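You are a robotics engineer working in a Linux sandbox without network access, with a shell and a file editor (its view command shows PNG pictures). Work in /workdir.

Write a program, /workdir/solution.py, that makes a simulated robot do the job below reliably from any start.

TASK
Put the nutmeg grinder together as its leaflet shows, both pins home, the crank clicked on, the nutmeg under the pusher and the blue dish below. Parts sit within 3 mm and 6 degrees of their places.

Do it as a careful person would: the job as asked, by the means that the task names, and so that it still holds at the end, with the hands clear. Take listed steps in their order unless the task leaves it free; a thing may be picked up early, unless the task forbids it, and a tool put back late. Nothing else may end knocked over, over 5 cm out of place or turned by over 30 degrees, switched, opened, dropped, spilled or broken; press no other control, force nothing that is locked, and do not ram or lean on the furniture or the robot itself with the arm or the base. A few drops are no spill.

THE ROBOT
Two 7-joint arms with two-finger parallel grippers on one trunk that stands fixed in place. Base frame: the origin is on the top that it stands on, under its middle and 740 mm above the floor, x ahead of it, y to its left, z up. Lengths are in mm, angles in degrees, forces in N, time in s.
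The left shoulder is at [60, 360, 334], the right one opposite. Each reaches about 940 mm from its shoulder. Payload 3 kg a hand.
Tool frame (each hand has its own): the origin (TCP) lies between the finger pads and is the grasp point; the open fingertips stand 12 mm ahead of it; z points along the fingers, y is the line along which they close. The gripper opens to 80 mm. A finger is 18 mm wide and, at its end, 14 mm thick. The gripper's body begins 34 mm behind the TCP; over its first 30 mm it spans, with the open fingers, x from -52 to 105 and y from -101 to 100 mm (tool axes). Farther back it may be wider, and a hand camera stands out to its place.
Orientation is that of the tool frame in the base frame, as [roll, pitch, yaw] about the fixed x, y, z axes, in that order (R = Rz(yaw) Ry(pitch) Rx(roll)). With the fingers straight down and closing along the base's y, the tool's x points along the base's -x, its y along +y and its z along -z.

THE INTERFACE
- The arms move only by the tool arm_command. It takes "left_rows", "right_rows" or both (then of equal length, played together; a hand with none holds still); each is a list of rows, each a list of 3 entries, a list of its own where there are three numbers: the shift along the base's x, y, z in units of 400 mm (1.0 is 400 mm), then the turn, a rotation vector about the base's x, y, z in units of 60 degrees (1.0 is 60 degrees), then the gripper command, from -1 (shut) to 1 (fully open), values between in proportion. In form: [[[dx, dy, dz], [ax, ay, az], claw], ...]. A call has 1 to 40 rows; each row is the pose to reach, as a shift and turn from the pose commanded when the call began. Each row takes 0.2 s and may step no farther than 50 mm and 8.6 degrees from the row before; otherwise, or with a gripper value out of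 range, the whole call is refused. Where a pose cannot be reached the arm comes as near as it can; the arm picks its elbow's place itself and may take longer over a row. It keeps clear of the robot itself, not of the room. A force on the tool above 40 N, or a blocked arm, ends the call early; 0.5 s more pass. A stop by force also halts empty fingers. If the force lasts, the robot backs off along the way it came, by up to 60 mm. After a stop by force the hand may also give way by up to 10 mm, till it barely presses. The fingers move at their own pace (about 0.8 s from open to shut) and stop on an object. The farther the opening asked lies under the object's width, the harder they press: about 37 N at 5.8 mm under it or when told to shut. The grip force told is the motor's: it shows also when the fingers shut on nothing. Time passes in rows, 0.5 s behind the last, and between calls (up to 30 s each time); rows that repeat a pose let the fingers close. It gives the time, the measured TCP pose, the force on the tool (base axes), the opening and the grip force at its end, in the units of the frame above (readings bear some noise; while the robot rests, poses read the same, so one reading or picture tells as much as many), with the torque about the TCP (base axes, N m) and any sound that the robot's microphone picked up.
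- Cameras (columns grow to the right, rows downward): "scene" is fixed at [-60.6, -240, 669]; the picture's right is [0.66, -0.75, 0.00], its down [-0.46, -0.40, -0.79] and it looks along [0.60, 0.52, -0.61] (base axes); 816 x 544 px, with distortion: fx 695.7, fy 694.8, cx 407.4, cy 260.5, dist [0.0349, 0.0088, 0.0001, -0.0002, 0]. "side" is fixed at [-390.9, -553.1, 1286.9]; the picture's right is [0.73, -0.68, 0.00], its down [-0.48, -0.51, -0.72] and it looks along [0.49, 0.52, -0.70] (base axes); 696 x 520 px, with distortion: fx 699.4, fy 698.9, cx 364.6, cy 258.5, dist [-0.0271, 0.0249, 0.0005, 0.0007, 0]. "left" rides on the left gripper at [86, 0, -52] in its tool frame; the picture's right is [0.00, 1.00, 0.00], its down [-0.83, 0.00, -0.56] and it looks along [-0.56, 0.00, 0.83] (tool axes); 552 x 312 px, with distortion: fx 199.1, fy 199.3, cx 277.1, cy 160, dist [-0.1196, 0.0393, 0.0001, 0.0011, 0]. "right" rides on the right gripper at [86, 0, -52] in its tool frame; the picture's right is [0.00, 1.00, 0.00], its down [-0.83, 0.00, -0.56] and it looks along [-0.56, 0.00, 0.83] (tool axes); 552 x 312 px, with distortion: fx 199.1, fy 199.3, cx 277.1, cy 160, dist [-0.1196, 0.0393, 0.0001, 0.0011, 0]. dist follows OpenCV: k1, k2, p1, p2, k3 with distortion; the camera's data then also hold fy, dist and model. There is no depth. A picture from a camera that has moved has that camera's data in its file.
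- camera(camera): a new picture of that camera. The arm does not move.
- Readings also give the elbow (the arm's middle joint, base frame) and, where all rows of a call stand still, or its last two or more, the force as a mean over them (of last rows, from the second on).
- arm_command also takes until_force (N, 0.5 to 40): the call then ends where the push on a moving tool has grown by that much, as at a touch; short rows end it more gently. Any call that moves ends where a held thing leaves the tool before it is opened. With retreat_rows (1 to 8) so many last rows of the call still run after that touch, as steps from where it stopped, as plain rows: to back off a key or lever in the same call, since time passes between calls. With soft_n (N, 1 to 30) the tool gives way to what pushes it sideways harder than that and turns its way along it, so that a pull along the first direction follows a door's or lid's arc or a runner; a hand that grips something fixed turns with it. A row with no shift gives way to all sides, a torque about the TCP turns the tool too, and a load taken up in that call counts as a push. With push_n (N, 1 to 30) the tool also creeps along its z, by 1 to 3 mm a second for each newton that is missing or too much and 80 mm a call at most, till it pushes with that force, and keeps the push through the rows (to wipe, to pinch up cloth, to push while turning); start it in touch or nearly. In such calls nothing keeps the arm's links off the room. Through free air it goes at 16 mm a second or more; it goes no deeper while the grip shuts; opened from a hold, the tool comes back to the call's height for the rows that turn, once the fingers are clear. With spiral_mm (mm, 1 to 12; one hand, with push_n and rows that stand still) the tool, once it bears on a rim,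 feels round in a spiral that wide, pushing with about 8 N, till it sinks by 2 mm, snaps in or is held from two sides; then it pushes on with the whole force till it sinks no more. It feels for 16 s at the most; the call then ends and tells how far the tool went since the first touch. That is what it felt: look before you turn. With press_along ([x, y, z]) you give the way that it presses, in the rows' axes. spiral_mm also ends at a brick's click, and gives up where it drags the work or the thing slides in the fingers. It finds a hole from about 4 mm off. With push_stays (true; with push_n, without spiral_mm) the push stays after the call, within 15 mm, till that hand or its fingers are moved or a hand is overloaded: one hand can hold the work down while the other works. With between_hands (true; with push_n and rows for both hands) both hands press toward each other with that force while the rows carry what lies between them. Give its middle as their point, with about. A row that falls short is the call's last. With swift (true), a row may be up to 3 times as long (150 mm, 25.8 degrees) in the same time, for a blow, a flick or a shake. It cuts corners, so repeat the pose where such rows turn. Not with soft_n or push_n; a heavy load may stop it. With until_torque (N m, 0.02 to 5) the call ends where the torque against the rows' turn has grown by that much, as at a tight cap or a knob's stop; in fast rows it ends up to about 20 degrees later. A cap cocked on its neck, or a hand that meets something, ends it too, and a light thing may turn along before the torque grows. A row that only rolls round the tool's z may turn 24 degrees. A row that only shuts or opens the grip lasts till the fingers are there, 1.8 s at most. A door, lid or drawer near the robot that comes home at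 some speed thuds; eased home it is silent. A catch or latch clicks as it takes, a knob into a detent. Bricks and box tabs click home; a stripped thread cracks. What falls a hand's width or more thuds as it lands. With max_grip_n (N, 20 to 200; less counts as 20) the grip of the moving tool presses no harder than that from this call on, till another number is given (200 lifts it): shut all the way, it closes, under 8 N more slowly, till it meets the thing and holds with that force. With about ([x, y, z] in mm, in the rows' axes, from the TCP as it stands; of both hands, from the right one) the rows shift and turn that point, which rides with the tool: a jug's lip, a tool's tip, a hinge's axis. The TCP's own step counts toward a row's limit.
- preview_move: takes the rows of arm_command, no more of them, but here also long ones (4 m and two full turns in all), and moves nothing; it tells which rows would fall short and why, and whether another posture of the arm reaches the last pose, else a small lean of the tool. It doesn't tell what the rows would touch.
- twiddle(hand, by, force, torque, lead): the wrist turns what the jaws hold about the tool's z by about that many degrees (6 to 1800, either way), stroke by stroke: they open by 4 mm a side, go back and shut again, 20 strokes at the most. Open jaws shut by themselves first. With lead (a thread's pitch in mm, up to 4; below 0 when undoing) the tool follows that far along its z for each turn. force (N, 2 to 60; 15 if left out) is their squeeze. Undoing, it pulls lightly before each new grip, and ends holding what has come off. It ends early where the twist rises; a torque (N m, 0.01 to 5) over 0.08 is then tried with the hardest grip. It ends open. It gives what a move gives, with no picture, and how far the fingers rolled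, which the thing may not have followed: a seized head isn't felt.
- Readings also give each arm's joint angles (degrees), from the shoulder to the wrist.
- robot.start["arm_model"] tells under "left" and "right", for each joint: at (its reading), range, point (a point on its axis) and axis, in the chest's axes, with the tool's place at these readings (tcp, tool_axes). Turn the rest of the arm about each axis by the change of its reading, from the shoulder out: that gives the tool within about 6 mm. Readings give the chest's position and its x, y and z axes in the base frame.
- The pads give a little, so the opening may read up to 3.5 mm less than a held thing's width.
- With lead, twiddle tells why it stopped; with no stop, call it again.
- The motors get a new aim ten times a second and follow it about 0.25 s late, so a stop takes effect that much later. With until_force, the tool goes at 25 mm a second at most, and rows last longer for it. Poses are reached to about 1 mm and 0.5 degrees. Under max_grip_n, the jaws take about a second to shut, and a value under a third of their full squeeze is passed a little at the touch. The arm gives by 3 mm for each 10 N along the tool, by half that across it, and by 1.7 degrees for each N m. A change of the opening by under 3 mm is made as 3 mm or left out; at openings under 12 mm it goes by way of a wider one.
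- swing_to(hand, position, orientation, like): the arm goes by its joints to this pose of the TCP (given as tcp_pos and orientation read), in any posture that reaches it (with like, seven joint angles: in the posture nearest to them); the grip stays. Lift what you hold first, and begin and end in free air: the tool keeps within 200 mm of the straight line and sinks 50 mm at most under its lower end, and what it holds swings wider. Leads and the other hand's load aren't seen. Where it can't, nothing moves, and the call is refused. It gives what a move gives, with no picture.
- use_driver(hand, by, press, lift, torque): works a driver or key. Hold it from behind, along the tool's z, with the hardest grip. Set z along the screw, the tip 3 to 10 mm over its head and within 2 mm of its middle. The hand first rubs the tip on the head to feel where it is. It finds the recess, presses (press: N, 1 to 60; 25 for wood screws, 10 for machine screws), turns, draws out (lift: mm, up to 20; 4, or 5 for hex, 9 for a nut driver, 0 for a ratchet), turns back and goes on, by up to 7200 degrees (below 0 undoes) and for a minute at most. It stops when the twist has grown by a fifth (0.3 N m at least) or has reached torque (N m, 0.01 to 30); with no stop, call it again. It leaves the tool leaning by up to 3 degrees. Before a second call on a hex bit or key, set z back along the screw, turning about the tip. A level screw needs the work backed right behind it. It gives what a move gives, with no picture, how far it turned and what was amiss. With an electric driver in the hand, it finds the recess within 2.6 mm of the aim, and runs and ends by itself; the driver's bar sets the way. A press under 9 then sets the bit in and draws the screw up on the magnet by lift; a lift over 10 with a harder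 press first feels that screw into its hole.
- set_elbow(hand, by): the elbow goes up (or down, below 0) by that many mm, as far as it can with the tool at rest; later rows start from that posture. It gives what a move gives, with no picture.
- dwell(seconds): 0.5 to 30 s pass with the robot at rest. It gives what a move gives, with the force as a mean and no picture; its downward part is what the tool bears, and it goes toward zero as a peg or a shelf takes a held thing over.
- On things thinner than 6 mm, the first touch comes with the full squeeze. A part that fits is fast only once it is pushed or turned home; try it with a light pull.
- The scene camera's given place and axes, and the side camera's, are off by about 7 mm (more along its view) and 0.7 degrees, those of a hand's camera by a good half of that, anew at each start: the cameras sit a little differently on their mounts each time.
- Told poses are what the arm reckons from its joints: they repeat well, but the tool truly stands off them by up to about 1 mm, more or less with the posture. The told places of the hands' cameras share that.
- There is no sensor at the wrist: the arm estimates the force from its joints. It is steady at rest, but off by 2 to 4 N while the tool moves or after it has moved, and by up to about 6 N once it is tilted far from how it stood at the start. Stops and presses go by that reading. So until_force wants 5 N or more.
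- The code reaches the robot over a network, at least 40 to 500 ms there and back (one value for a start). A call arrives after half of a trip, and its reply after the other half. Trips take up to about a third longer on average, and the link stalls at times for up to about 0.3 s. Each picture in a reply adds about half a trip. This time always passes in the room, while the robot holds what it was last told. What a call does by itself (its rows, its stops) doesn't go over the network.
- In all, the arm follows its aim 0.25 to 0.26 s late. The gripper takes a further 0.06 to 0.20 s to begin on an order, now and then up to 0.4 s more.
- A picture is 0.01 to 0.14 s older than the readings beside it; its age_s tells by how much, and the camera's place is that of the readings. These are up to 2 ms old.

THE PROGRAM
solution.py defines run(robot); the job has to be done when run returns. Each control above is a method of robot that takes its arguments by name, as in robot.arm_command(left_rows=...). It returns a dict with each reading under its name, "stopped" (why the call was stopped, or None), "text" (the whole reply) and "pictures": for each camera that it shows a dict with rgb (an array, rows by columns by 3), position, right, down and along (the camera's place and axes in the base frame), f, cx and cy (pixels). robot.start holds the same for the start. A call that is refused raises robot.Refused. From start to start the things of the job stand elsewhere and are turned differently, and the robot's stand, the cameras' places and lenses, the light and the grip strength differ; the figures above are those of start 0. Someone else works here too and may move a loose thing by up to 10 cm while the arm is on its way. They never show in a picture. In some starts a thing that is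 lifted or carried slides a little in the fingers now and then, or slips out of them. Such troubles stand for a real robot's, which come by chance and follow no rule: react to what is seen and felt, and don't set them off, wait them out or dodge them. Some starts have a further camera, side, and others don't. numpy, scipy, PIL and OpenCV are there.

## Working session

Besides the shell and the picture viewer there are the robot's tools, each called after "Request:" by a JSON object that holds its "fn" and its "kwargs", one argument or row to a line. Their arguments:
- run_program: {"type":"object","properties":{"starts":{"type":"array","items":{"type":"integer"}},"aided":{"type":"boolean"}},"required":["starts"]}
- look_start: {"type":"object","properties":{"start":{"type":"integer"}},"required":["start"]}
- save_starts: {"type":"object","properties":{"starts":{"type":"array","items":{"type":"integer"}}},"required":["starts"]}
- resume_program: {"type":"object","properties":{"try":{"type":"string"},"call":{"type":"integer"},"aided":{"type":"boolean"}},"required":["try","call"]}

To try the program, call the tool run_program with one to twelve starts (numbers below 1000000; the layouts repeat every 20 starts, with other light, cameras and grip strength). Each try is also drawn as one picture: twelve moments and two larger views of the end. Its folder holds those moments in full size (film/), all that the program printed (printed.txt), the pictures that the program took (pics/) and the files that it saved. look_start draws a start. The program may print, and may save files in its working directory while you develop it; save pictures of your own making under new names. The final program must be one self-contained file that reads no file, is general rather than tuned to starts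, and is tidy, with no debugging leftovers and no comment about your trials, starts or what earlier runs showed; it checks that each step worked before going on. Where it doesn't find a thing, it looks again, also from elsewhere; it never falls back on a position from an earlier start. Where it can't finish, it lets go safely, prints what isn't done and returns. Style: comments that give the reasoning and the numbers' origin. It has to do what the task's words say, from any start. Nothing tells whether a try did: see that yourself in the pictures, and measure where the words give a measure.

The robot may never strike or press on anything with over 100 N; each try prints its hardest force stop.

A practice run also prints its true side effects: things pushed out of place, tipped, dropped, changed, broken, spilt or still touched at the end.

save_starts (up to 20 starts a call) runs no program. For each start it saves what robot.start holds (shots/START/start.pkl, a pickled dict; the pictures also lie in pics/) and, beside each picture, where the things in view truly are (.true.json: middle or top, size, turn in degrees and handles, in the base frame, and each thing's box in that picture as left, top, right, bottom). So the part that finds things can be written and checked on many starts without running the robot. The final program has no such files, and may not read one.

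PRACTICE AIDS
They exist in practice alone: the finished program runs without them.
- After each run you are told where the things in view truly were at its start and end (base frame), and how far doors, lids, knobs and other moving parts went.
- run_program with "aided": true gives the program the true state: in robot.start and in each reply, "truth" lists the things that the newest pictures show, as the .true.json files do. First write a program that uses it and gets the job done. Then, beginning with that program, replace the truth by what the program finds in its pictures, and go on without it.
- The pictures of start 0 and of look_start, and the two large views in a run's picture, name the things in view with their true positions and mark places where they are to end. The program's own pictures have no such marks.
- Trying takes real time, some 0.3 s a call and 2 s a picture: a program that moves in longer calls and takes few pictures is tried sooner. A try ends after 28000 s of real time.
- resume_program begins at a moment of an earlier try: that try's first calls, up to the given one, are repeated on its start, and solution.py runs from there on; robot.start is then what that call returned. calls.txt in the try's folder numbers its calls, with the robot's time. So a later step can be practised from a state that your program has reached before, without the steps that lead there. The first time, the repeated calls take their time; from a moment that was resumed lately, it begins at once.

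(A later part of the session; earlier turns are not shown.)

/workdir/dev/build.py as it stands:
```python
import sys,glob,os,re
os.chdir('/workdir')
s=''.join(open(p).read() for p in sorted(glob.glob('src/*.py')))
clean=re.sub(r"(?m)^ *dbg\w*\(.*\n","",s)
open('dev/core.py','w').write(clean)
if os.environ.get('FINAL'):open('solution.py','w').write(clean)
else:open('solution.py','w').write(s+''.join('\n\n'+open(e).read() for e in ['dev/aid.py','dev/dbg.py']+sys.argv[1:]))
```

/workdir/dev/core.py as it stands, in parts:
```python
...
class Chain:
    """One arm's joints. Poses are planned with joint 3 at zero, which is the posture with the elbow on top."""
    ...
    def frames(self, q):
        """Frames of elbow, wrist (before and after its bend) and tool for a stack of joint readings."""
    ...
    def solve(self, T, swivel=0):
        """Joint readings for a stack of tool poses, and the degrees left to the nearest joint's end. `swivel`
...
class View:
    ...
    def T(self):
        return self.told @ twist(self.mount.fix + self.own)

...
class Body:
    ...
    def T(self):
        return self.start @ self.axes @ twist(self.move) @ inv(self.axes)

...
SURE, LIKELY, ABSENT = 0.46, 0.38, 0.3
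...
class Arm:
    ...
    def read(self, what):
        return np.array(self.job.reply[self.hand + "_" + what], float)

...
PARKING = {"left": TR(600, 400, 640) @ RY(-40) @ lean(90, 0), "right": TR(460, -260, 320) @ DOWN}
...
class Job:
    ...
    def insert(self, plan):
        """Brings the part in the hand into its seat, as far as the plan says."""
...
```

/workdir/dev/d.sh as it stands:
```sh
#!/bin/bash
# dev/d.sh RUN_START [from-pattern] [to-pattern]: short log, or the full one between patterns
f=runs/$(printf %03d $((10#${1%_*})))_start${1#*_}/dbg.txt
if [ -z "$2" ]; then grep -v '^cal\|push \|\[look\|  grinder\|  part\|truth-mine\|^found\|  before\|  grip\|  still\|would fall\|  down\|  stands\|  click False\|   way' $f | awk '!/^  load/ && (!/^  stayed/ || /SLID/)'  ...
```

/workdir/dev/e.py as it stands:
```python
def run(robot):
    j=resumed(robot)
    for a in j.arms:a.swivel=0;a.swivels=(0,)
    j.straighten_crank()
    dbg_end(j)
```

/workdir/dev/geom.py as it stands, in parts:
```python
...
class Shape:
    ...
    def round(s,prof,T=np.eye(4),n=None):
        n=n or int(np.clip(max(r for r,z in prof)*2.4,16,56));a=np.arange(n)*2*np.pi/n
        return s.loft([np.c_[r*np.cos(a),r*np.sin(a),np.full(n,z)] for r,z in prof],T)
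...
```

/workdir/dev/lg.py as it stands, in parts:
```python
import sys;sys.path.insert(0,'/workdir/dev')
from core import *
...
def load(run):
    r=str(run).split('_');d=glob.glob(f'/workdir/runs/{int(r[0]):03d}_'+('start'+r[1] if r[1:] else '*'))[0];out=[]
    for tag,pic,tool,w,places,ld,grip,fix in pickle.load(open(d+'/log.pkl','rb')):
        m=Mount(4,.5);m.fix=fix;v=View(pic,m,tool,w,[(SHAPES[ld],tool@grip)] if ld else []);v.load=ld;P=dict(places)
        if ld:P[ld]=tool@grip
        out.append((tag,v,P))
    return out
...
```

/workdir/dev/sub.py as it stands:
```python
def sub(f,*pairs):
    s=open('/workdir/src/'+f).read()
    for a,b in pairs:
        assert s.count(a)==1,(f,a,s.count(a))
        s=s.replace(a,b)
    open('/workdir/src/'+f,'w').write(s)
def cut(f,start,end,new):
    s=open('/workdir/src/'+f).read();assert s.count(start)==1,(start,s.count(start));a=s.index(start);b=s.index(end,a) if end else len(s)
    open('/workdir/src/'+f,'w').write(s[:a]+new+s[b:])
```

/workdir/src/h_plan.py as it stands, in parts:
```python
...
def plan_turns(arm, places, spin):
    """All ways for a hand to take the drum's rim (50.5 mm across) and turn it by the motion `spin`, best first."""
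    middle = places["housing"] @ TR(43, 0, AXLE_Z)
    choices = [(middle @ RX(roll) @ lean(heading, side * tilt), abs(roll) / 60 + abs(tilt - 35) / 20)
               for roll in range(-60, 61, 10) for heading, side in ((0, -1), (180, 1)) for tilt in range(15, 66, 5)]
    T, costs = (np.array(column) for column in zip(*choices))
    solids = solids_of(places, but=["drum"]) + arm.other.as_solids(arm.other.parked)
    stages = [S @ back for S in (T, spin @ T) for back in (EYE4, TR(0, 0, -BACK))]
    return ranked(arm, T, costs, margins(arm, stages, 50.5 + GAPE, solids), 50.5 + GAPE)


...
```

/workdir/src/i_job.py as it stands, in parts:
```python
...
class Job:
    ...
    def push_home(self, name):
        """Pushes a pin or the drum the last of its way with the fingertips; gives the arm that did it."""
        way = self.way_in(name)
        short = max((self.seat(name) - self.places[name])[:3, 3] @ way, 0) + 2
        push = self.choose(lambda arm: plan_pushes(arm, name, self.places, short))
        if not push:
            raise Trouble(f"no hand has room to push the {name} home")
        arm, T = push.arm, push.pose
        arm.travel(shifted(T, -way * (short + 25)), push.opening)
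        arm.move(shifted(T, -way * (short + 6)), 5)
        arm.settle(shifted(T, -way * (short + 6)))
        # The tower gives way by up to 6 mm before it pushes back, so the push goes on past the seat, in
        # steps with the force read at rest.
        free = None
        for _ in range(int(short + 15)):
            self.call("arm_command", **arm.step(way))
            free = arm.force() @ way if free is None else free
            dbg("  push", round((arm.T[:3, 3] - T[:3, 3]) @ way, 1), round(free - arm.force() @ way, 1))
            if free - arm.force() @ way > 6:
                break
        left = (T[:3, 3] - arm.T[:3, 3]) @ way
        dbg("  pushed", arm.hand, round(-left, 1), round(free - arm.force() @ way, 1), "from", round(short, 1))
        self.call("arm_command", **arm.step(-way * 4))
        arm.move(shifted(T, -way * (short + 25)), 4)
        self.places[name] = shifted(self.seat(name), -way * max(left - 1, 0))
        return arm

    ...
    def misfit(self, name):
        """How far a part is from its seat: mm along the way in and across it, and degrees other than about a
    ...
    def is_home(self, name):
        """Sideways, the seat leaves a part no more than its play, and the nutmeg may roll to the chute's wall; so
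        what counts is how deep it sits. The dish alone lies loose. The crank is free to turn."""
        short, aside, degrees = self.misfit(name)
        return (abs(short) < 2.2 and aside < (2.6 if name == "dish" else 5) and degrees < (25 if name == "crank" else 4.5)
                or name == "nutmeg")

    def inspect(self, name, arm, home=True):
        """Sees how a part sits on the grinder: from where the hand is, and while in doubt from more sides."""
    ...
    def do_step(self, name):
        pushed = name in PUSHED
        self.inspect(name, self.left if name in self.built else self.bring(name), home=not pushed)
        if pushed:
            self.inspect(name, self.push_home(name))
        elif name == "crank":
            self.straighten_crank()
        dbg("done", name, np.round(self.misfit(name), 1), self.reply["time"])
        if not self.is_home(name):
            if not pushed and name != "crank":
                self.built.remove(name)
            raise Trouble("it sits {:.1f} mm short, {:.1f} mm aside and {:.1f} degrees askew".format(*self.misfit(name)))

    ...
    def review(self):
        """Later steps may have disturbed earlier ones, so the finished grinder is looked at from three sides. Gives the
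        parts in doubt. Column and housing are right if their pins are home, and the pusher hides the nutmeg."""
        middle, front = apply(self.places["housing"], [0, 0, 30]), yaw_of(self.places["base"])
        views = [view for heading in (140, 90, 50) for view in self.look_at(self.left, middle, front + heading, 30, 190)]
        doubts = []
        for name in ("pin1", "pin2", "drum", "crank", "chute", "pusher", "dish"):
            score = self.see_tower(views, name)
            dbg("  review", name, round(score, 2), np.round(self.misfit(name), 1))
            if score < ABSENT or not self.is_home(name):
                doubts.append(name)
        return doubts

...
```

Request:
{"fn": "resume_program", "kwargs": {
  "try": "051_start13",
  "call": 408,
  "aided": true
}}

```text
start 13: the program ran to its end; ended at 648 s after 0 calls; force stops 0; side effects: none; picture: runs/052_start13/film.png
truly, at the start (base frame, mm): iron grinder base middle [368.0, 352.0, 20.0], turned -175.0 degrees; square column middle [213.0, 293.0, 40.0], turned -115.0 degrees; lock pin middle [455.0, 176.0, 19.0], turned 0.0 degrees; grinder housing middle [220.0, 414.0, 47.0], turned -70.0 degrees; lock pin middle [505.0, 176.0, 19.0], turned 0.0 degrees; grating drum middle [579.0, 191.0, 39.0], turned -159.0 degrees; feed chute middle [515.0, 426.0, 21.0], turned -99.0 degrees; round nutmeg middle [295.0, 242.0, 11.0], turned -39.0 degrees; wooden pusher middle [575.0, 328.0, 30.0], turned 77.0 degrees; blue catch dish middle [629.0, 414.0, 12.0], turned 113.0 degrees; red grinder crank middle [226.0, 173.0, 14.0], turned -96.0 degrees; grinder leaflet middle [441.0, 576.0, 133.0], turned 2.0 degrees; drum rest middle [519.0, 191.0, 11.0], turned 0.0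 degrees
truly, at the end (base frame, mm): iron grinder base middle [388.0, 352.0, 20.0], turned 2.0 degrees; square column middle [354.0, 350.0, 56.0], turned -178.0 degrees; lock pin middle [355.0, 341.0, 29.0], turned 2.0 degrees; grinder housing middle [352.0, 350.0, 119.0], turned 4.0 degrees; lock pin middle [355.0, 341.0, 83.0], turned 5.0 degrees; grating drum middle [352.0, 350.0, 124.0], turned 94.0 degrees; feed chute middle [515.0, 426.0, 21.0], turned -99.0 degrees; round nutmeg middle [295.0, 242.0, 11.0], turned -39.0 degrees; wooden pusher middle [575.0, 328.0, 30.0], turned 77.0 degrees; blue catch dish middle [629.0, 414.0, 12.0], turned 113.0 degrees; red grinder crank middle [300.0, 353.0, 97.0], turned -85.0 degrees; grinder leaflet middle [441.0, 576.0, 133.0], turned 2.0 degrees; drum rest middle [519.0, 191.0, 11.0], turned 1.0 degrees
```

```bash
cd /workdir; dev/d.sh 52_13
```

```text
 | plumb 11.6 None
cpu 1
```

```bash
cd /workdir; python3 - <<'E'
import sys; sys.path.insert(0,'/workdir/dev')
from sub import *
sub('h_plan.py',("in ((0, -1), (180, 1)) for tilt in range(15, 66, 5)","in ((0, 1), (180, -1)) for tilt in range(15, 66, 5)"))
E
python3 dev/build.py dev/state.py dev/e.py
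```

```text
(no output)
```

Request:
{"fn": "resume_program", "kwargs": {
  "try": "051_start13",
  "call": 408,
  "aided": true
}}

```text
start 13: the program ran to its end; ended at 685 s after 21 calls; force stops 0; side effects: none; picture: runs/053_start13/film.png
truly, at the start (base frame, mm): iron grinder base middle [368.0, 352.0, 20.0], turned -175.0 degrees; square column middle [213.0, 293.0, 40.0], turned -115.0 degrees; lock pin middle [455.0, 176.0, 19.0], turned 0.0 degrees; grinder housing middle [220.0, 414.0, 47.0], turned -70.0 degrees; lock pin middle [505.0, 176.0, 19.0], turned 0.0 degrees; grating drum middle [579.0, 191.0, 39.0], turned -159.0 degrees; feed chute middle [515.0, 426.0, 21.0], turned -99.0 degrees; round nutmeg middle [295.0, 242.0, 11.0], turned -39.0 degrees; wooden pusher middle [575.0, 328.0, 30.0], turned 77.0 degrees; blue catch dish middle [629.0, 414.0, 12.0], turned 113.0 degrees; red grinder crank middle [226.0, 173.0, 14.0], turned -96.0 degrees; grinder leaflet middle [441.0, 576.0, 133.0], turned 2.0 degrees; drum rest middle [519.0, 191.0, 11.0], turned 0.0 degrees
truly, at the end (base frame, mm): iron grinder base middle [388.0, 352.0, 20.0], turned 2.0 degrees; square column middle [354.0, 350.0, 56.0], turned -178.0 degrees; lock pin middle [355.0, 341.0, 29.0], turned 2.0 degrees; grinder housing middle [352.0, 349.0, 119.0], turned 3.0 degrees; lock pin middle [355.0, 340.0, 83.0], turned 4.0 degrees; grating drum middle [352.0, 349.0, 124.0], turned 93.0 degrees; feed chute middle [515.0, 426.0, 21.0], turned -99.0 degrees; round nutmeg middle [295.0, 242.0, 11.0], turned -39.0 degrees; wooden pusher middle [575.0, 328.0, 30.0], turned 77.0 degrees; blue catch dish middle [629.0, 414.0, 12.0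], turned 113.0 degrees; red grinder crank middle [301.0, 348.0, 97.0], turned -70.0 degrees; drum rest middle [519.0, 191.0, 11.0], turned 1.0 degrees; grinder leaflet middle [441.0, 576.0, 133.0], turned 2.0 degrees
```

```bash
cd /workdir; dev/d.sh 53_13
```

```text
 | plumb 11.6 ('left', np.float64(8.0), '[397.7, 351.9, 124.7] [-179.5, -35.1, -177.9]') | rim 49.8 [-1.6  0.2 -0.1] | seen crank 0.0 [-0.  0.  0.] 674.5 | seen crank 0.46 [-0.5  1.1  0.9] 684.4 | plumb -0.1 False
cpu 2
```

```bash
cd /workdir; python3 - <<'E'
import sys; sys.path.insert(0,'/workdir/dev')
from sub import *
sub('i_job.py',("""        if pushed:
            self.inspect(name, self.push_home(name))
        elif name == "crank":
""","""        for _ in range(3 * pushed):
            self.inspect(name, self.push_home(name))
            if self.is_home(name):
                break
        if name == "crank":
"""),
("range(int(short + 15))","range(int(short + 18))"),
("        # The tower gives way by up to 6 mm before","        # The tower gives way by up to 12 mm before"),
("            if score < ABSENT or not self.is_home(name):\n                doubts","            if score < ABSENT or not self.is_home(name) or self.misfit(name)[2] > 4.5:\n                doubts"))
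E
python3 dev/build.py; grep -v "\[look\|truth-mine\|^cal" runs/051_start13/dbg.txt | grep -B5 -A3 "^TROUBLE" | cut -c1-250; dev/d.sh 51_5 | grep -A3 "^TROUBLE [pd]" | cut -c1-300
```

```text
  seen crank 0.49 [ 0.3  1.4 13.1] 647.9
done crank [ 0.3  1.4 13.1] 647.9
take chute left 8.0 0 [515.0, 426.2, 32.0] [180.0, -15.0, -98.5] -> [354.8, 350.6, 185.0] [-179.6, -15.1, -177.7]
MISSED base 174 0.29
  before [-1.6  0.9 -0.  -0.   0.  -0.3] 0.66 186
TROUBLE chute not where it was: base 414
  still nutmeg 0.7 100
  still dish 0.46 592
  still pusher 0.45 641
--
  grip 20.2 [1.  1.1 0.4] [-77.7 -53.6 143.6  99.6  44.7  42.5 -17.5]
  load nutmeg [-0.2  0.2 -0.3 -0.  -0.  -0. ] 0.47 25 20.2
  stayed 0.83 24 
  load nutmeg [ 0.   0.  -0.1 -0.   0.  -0. ] 0.57 24 20.2
   # 492 right hand out of reach, approached as far as the arm can: row 3 (row 3: the arm would meet the other arm; short by 10.0 mm and 0.0 degrees)
TROUBLE nutmeg the right arm did not get where it was sent (out of reach) 492
  down [295.7, 244.3, 0.2] [-0.0, 0.0, 0.0] [0.3 1.1 0.9]
  stands [ 0.   0.8  0.  -0.  -0.  -0. ] 0.57
  still base 0.49 3815
TROUBLE pin1 the pin1 has slid in the fingers 234
take pin1 left 4.0 0 | peck 0 True -0.1 | seen pin1 0.59 [0.4 0.4 0.4] 520.0 | pushed left -0.1 7.3 from 2.4 | seen pin1 0.54 [-0.1  0.2  1.3] 539.8
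done pin1 [-0.1  0.2  1.3] 539.8
take housing right 8.0 0 | peck 0 True -0.3 | seen housing 0.56 [-0.5  0.3  0.8] 594.8
--
TROUBLE dish the dish slipped out of the fingers 731
refound dish [627.4, 313.2, -0.1] [-0.7, -1.4, 0.0] was [626.2, 313.0, 20.1] [-0.1, 0.1, -30.0]
take dish left 1.8 0 | peck 0 True -0.7 | seen dish 0.5 [-0.3  0.2  0.4] 1175.8
done dish [-0.3  0.2  0.4] 1175.8 | review pin1 0.46 [1.  0.8 2.2] | review pin2 0.47 [-0.1  1.2  2.8] | review drum 0.68 [0.6 0.7 1. ] | review crank 0.59 [-0.3  0.8  2.3] | review chute 0.74 [1.2 1.  0.5] | review pusher 0.6 [-2.4  1.4  2.4] | review dish 0.55 [-1.2  0.2  1. ] | seen pusher 0.0 [-
```

```bash
cd /workdir/dev; export OMP_NUM_THREADS=1; cat > t40.py <<'E'
import pickle,numpy as np,sys,glob
from core import *
st=pickle.load(open('/workdir/shots/0/start.pkl','rb'))
for d in sorted(sum((glob.glob(f'/workdir/runs/{a}_*') for a in sys.argv[1:]),[])):
    S=pickle.load(open(d+'/states.pkl','rb'));o=[]
    for k,h in enumerate(('left','right')):
        ch=Chain(st,h);N=[n for n in sorted(S) if not S[n]['arms'][k].get('swivel')];q=np.array([S[n]['q'][k] for n in N]);F=ch.frames(q);qn,r=ch.solve(F[3]);e=np.linalg.norm(ch.frames(qn)[0][:,:3,3]-F[0][:,:3,3],axis=1)[r>0]
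        o.append(f'{h[0]}: |q3|>90 {np.mean(np.abs(q[:,2])>90):.2f} elbow off >50 {np.mean(e>50):.2f} >100 {np.mean(e>100):.3f} max {e.max():.0f}')
    print(d[-11:],*o)
E
python3 t40.py 046 051
```

```text
046_start13 l: |q3|>90 0.00 elbow off >50 0.01 >100 0.003 max 122 r: |q3|>90 0.29 elbow off >50 0.41 >100 0.095 max 215
046_start15 l: |q3|>90 0.00 elbow off >50 0.04 >100 0.002 max 102 r: |q3|>90 0.00 elbow off >50 0.01 >100 0.000 max 70
046_start16 l: |q3|>90 0.00 elbow off >50 0.02 >100 0.000 max 76 r: |q3|>90 0.00 elbow off >50 0.00 >100 0.000 max 50
046_start17 l: |q3|>90 0.00 elbow off >50 0.02 >100 0.000 max 86 r: |q3|>90 0.00 elbow off >50 0.28 >100 0.000 max 79
046_start19 l: |q3|>90 0.00 elbow off >50 0.00 >100 0.000 max 88 r: |q3|>90 0.00 elbow off >50 0.01 >100 0.000 max 70
/046_start2 l: |q3|>90 0.00 elbow off >50 0.01 >100 0.002 max 100 r: |q3|>90 0.00 elbow off >50 0.03 >100 0.000 max 59
/046_start7 l: |q3|>90 0.00 elbow off >50 0.04 >100 0.003 max 101 r: |q3|>90 0.00 elbow off >50 0.01 >100 0.000 max 75
051_start10 l: |q3|>90 0.00 elbow off >50 0.02 >100 0.000 max 93 r: |q3|>90 0.00 elbow off >50 0.00 >100 0.000 max 68
051_start13 l: |q3|>90 0.00 elbow off >50 0.07 >100 0.005 max 122 r: |q3|>90 0.39 elbow off >50 0.49 >100 0.203 max 293
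051_start18 l: |q3|>90 0.00 elbow off >50 0.05 >100 0.004 max 125 r: |q3|>90 0.00 elbow off >50 0.00 >100 0.001 max 193
/051_start5 l: |q3|>90 0.00 elbow off >50 0.03 >100 0.000 max 85 r: |q3|>90 0.00 elbow off >50 0.14 >100 0.000 max 83
```

```bash
cd /workdir/dev; python3 - <<'E'
import pickle,numpy as np
from core import *
st=pickle.load(open('/workdir/shots/0/start.pkl','rb'));ch=Chain(st,'right')
S=pickle.load(open('/workdir/runs/051_start13/states.pkl','rb'));C=open('/workdir/runs/051_start13/calls.txt').read().split('\n')
n0=min(n for n in S if abs(S[n]['q'][1][2])>60)
for n in range(n0-5,n0+4):
    q=S[n]['q'][1];T=ch.frames(q)[3];print(n,C[n-1].split()[3][:9],q.round(),T[:3,3].round(),ch.solve(T)[0][0].round())
print(ch.solve(PARKING['right'])[0].round())
E
```

```text
359 arm_comma [ 66.  38.   7. 116.   3.  27.  75.] [220. 202.  18.] [ 74.  37.   0. 116.  12.  28.  69.]
360 arm_comma [ 66.  38.   7. 116.   3.  27.  75.] [220. 202.  18.] [ 74.  37.   0. 116.  12.  28.  69.]
361 camera [ 66.  38.   7. 116.   3.  27.  75.] [220. 202.  18.] [ 74.  37.   0. 116.  12.  28.  69.]
362 arm_comma [ 66.  35.   8. 118.   3.  29.  75.] [220. 201.  37.] [ 74.  35.   0. 117.  12.  30.  69.]
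363 camera [ 66.  35.   8. 118.   3.  29.  75.] [220. 201.  37.] [ 74.  35.   0. 117.  12.  30.  69.]
364 arm_comma [ 25.  61.  61. 107.  15. -17.  23.] [264. 374. 195.] [ 74.  36.   0.  96. 116.  23. -36.]
365 set_elbow [ 38.  53.  32.  97. -61. -20. 110.] [264. 374. 196.] [ 74.  36.   0.  96. 116.  23. -36.]
366 camera [ 38.  53.  32.  97. -61. -20. 110.] [264. 374. 196.] [ 74.  36.   0.  96. 116.  23. -36.]
367 arm_comma [ 35.  57.  35.  97. -57. -19. 102.] [269. 373. 174.] [ 74.  38.   0.  95. 117.  24. -38.]
[[ 14. -23.   0. 144.   0.  58.  14.]]
```

```bash
cd /workdir && ls && wc -l src/*.py
```

```text
bak
dev
pics
runs
shots
solution.py
src
start0
   101 src/a_geom.py
   142 src/b_parts.py
    84 src/c_kin.py
    78 src/d_space.py
   205 src/e_vision.py
   207 src/f_find.py
   293 src/g_arm.py
   380 src/h_plan.py
   649 src/i_job.py
  2139 total
```

```bash
cd /workdir && cat src/a_geom.py src/b_parts.py
```

```text
"""Assembles the nutmeg grinder as its leaflet shows."""
from collections import namedtuple
from contextlib import suppress
from functools import lru_cache

import cv2
import numpy as np
from numpy.linalg import inv
from scipy.spatial.transform import Rotation

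# ---------------------------------------------------------------------------
# Poses: 4x4 matrices, in mm and degrees
# ---------------------------------------------------------------------------


def unit(v):
    v = np.asarray(v, float)
    return v / (np.linalg.norm(v, axis=-1, keepdims=True) + 1e-12)


def pose(p=(0, 0, 0), R=None):
    T = np.eye(4)
    T[:3, 3] = p
    if R is not None:
        T[:3, :3] = R
    return T


def twist(v):
    """The pose of a shift (first three numbers) and a rotation vector (last three)."""
    return pose(v[:3], Rotation.from_rotvec(np.array(v[3:], float), degrees=True).as_matrix())


def untwist(T):
    return np.r_[T[:3, 3], Rotation.from_matrix(T[:3, :3]).as_rotvec(degrees=True)]


def turn(axis, angle):
    """Turns about the x, y or z axis (0, 1, 2); an array of angles gives a stack of poses."""
    a = np.radians(angle)
    T = np.zeros(np.shape(a) + (4, 4)) + np.eye(4)
    i, j = (axis + 1) % 3, (axis + 2) % 3
    T[..., i, i] = T[..., j, j] = np.cos(a)
    T[..., j, i], T[..., i, j] = np.sin(a), -np.sin(a)
    return T


def RX(a):
    return turn(0, a)


def RY(a):
    return turn(1, a)


def RZ(a):
    return turn(2, a)


def TR(x, y, z):
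    return pose((x, y, z))


def apply(T, P):
    return np.asarray(P) @ T[:3, :3].T + T[:3, 3]


def shifted(T, v):
    return pose(v) @ T


def yaw_of(T):
    return np.degrees(np.arctan2(T[1, 0], T[0, 0]))


def angle_about(axis, u, v):
    """The angle (radians) from u to v about an axis that is square to both."""
    return np.arctan2((np.cross(u, v) * axis).sum(-1), (u * v).sum(-1))


def wrap(a, period=360):
    return (a + period / 2) % period - period / 2


def gap(A, B):
    """How far apart two poses are, in mm and in degrees."""
    d = untwist(inv(A) @ B)
    return np.linalg.norm(d[:3]), np.linalg.norm(d[3:])


def line(A, B, step=20.0, angle=5.0):
    """Poses on the straight way from A (left out) to B."""
    mm, deg = gap(A, B)
    n = max(1, int(np.ceil(max(mm / step, deg / angle))))
    spin = untwist(inv(A) @ B) * [0, 0, 0, 1, 1, 1]
    return [shifted(A @ twist(spin * k / n), (B[:3, 3] - A[:3, 3]) * k / n) for k in range(1, n + 1)]


EYE4 = np.eye(4)
UP = np.array([0, 0, 1.0])
DOWN = RY(180)      # the tool with its fingers down, closing along y, the camera on the -x side


# ---------------------------------------------------------------------------
# The parts. Sizes were measured in close-up pictures; they are those of the edges as a camera sees
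# them, which bevels draw in by some tenths of a mm.
# ---------------------------------------------------------------------------


class Shape:
    """A thing's surface (what it hides), its edges (what is seen of it) and its bulk (what may be hit)."""

    def __init__(self):
        self.tri = np.zeros((0, 3, 3))
        self.edges = np.zeros((0, 13))      # point, direction, the two faces' normals, whether it is sharp
        self.solids = []                    # pose, half sizes, whether it is round about its z

    def loft(self, rings, T=EYE4):
        """Joins rings of points by faces. The rings run up the outside and down the inside."""
        G = np.array([apply(T, ring) for ring in rings])
        H = np.roll(G, -1, 1)
        N = unit(np.cross(H[1:] - G[:-1], G[1:] - H[:-1]))
        tri = np.concatenate([np.stack([G[:-1], H[:-1], H[1:]], 2), np.stack([G[:-1], H[1:], G[1:]], 2)])
        tri = tri.reshape(-1, 3, 3)
        area = np.linalg.norm(np.cross(tri[:, 1] - tri[:, 0], tri[:, 2] - tri[:, 0]), axis=1)
        self.tri = np.vstack([self.tri, tri[area > 1e-6]])
        for i in range(len(G) - 1):
            for j in range(G.shape[1]):
                self.edge(G[i, j], G[i + 1, j], N[i, j], N[i, j - 1])
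                if i:
                    self.edge(G[i, j], H[i, j], N[i - 1, j], N[i, j])
        return self

    def edge(self, a, b, n1, n2, sharp=False):
        length = np.linalg.norm(b - a)
        if length > 0.3:
            n = max(1, int(round(length / 2.5)))
            points = a + (np.arange(n)[:, None] + 0.5) / n * (b - a)
            rest = np.r_[(b - a) / length, n1, n2, sharp or n1 @ n2 < 0.8]
            self.edges = np.vstack([self.edges, np.c_[points, np.tile(rest, (n, 1))]])

    def turned(self, profile, T=EYE4, sides=32):
        a = np.arange(sides) * 2 * np.pi / sides
        return self.loft([np.c_[r * np.cos(a), r * np.sin(a), z + 0 * a] for r, z in profile], T)

    def square(self, profile, T=EYE4):
        return self.loft([[[r, r, z], [-r, r, z], [-r, -r, z], [r, -r, z]] for r, z in profile], T)

    def block(self, low, high, T=EYE4):
        middle, half = (np.array(high) + low) / 2, (np.array(high) - low) / 2
        return self.square([(0, -1), (1, -1), (1, 1), (0, 1)], T @ pose(middle, np.diag(half)))

    def plate(self, x, y, z, corner):
        a = np.radians(np.arange(24) % 6 * 18 + np.arange(24) // 6 * 90)
        mid = np.radians(45 + np.arange(24) // 6 * 90)
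        rim = np.c_[np.sign(np.cos(mid)) * (x - corner) + corner * np.cos(a),
                    np.sign(np.sin(mid)) * (y - corner) + corner * np.sin(a)]
        return self.loft([np.c_[rim * k, h + 0 * a] for k, h in ((0, 0), (1, 0), (1, z), (0, z))])

    def ball(self, r, T):
        return self.turned([(r * np.sin(a), -r * np.cos(a)) for a in np.linspace(0, np.pi, 11)], T, 20)

    def hole(self, r, T):
        """The rim of a hole in a flat face."""
        sides = max(12, int(r * 2.4))
        a = np.arange(sides + 1) * 2 * np.pi / sides
        P = apply(T, np.c_[np.cos(a), np.sin(a), 0 * a] * r / np.cos(np.pi / sides))
        for i in range(sides):
            self.edge(P[i], P[i + 1], T[:3, 2], T[:3, 2], True)
        return self

    def cross_holes(self, x, half, z):
        return self.hole(3.35, TR(x, half, z) @ RX(-90)).hole(3.35, TR(x, -half, z) @ RX(90))

    def bulk(self, half, T, is_round=False):
        self.solids.append((T, np.array(half, float), is_round))
        return self


SOCKET_X, RECESS_X = -34.0, 32.0        # along the base, from its middle
AXLE_Z = 52.8                           # the drum's axis over the housing's foot


def make_shapes():
    """Standing parts have their origin under their middle; pin, drum and crank have their axis along z."""
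    s = {name: Shape() for name in ("base", "column", "housing", "pin", "drum", "crank", "chute", "nutmeg",
                                    "pusher", "dish", "rest", "leaflet")}
    (s["base"].plate(74.8, 51.7, 15.4, 10)
     .square([(21.85, 14), (21.85, 38.4), (15.6, 38.4), (15.6, 14)], TR(SOCKET_X, 0, 0))
     .cross_holes(SOCKET_X, 21.85, 28.8).hole(23.6, TR(RECESS_X, 0, 15.5))
     .bulk((75, 52, 8), TR(0, 0, 8)).bulk((22, 22, 12), TR(SOCKET_X, 0, 27)))
    (s["column"].square([(0, 0), (13.7, 0), (14.9, 1.3), (14.9, 78.5), (13.7, 79.8), (0, 79.8)])
     .cross_holes(0, 14.9, 13).cross_holes(0, 14.9, 67).bulk((15, 15, 40), TR(0, 0, 40)))
    axle = TR(0, 0, AXLE_Z) @ RY(90)
    (s["housing"].square([(0, 0), (21.9, 0), (21.9, 26), (0, 26)]).cross_holes(0, 21.9, 10.5)
     .square([(22.6, 68), (22.6, 92.4), (18.6, 92.4), (18.6, 81), (0, 81)])
     .turned([(0, -28.8), (28.1, -28.8), (28.1, 24.8), (23.5, 24.8), (23.5, -25), (0, -25)], axle, 48)
     .hole(8.2, axle @ TR(0, 0, -28.8) @ RY(180))
     .bulk((22.6, 22.6, 46.5), TR(0, 0, 46.5)).bulk((28.2, 28.2, 27), axle @ TR(0, 0, -2), True))
    # The pin's origin lies in its head's inner face.
    (s["pin"].square([(0, -22), (7.4, -22), (9, -20.4), (9, -1.6), (7.4, 0), (0, 0)])
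     .turned([(3, 0), (3, 45.5), (1.3, 49), (0, 49)], sides=16)
     .bulk((9, 9, 11), TR(0, 0, -11)).bulk((3, 3, 24.5), TR(0, 0, 24.5), True))
    # The drum's origin lies in its rim's outer face.
    (s["drum"].turned([(0, 60), (20.1, 60), (20.1, 0), (25.25, 0), (25.25, 5.7), (22.7, 5.7), (22.7, 64.4),
                       (0, 64.4)], sides=48).turned([(7.5, 64.4), (7.5, 86.2), (6.2, 87.7), (0, 87.7)], sides=20)
     .bulk((25.4, 25.4, 3), TR(0, 0, 3), True).bulk((23, 23, 32.5), TR(0, 0, 32.5), True)
     .bulk((7.5, 7.5, 12), TR(0, 0, 76), True))
    # The crank's origin lies in its hub's closed end; its arm runs along x.
    (s["crank"].turned([(0, 0), (14, 0), (14, 22), (8.1, 22), (8.1, 5), (0, 5)])
     .block((10, -7.6, 0), (62.8, 7.6, 4.6)).ball(13.8, TR(55.5, 0, -14))
     .bulk((14, 14, 11), TR(0, 0, 11), True).bulk((27, 8, 2.5), TR(36, 0, 2.5))
     .bulk((14, 14, 13), TR(56, 0, -13), True))
    (s["chute"].square([(14.5, 0), (17.9, 0), (17.9, 41.3), (14.5, 41.3), (14.5, 0)])
     .bulk((18, 18, 21), TR(0, 0, 21)))
    s["nutmeg"].ball(10.9, TR(0, 0, 11)).bulk((11, 11, 11), TR(0, 0, 11), True)
    (s["pusher"].square([(0, 0), (13.75, 0), (13.75, 36.3), (0, 36.3)])
     .turned([(7.7, 36), (7.7, 41), (11.45, 44.2), (11.45, 55.7), (7, 59.9), (0, 59.9)], sides=24)
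     .bulk((14, 14, 19), TR(0, 0, 19)).bulk((12, 12, 12), TR(0, 0, 48), True))
    (s["dish"].turned([(0, 0), (20.7, 0), (28.1, 23.4), (26.1, 23.4), (18.7, 2), (0, 2)], sides=48)
     .bulk((28, 28, 12), TR(0, 0, 12), True))
    # The rest is a board with a hole to hang it by, two forks for the pins and two rails for the drum.
    (s["rest"].plate(124.8, 54.8, 9.6, 10).hole(6, TR(-100, 28, 9.7)).bulk((125, 55, 5), TR(0, 0, 5))
     .bulk((35, 6, 10.5), TR(-40, 5, 10.5)).bulk((25, 18, 10.5), TR(68, 0, 10.5)))
    # The leaflet's origin lies under the middle of its foot edge. It leans back by 30 degrees, and the wall
    # stands behind its prop.
    (s["leaflet"].block((-210, 0, 0), (210, 2, 300), TR(0, 0, 5) @ RX(-30))
     .bulk((212, 60, 158), RX(-30) @ TR(0, 57, 153)).bulk((900, 100, 900), TR(0, 295, 0)))
    s["pin1"] = s["pin2"] = s["pin"]
    return s


SHAPES = make_shapes()


def finger_shape(width):
    """What the fingers may hide in their hand's picture, in the tool frame, drawn a little too large."""
    shape = Shape()
    for side in (1, -1):
        shape.loft([[[x, side * (width / 2 + y), z] for x, y in ((h, b), (-h, b), (-h, a), (h, a))][::side]
                    for h, a, b, z in ((0, 12, 12, -45), (14, 1, 30, -45), (11.5, -1, 17, -10), (11, -1, 15, 14),
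                                       (0, 7, 7, 14))])
    return shape
```

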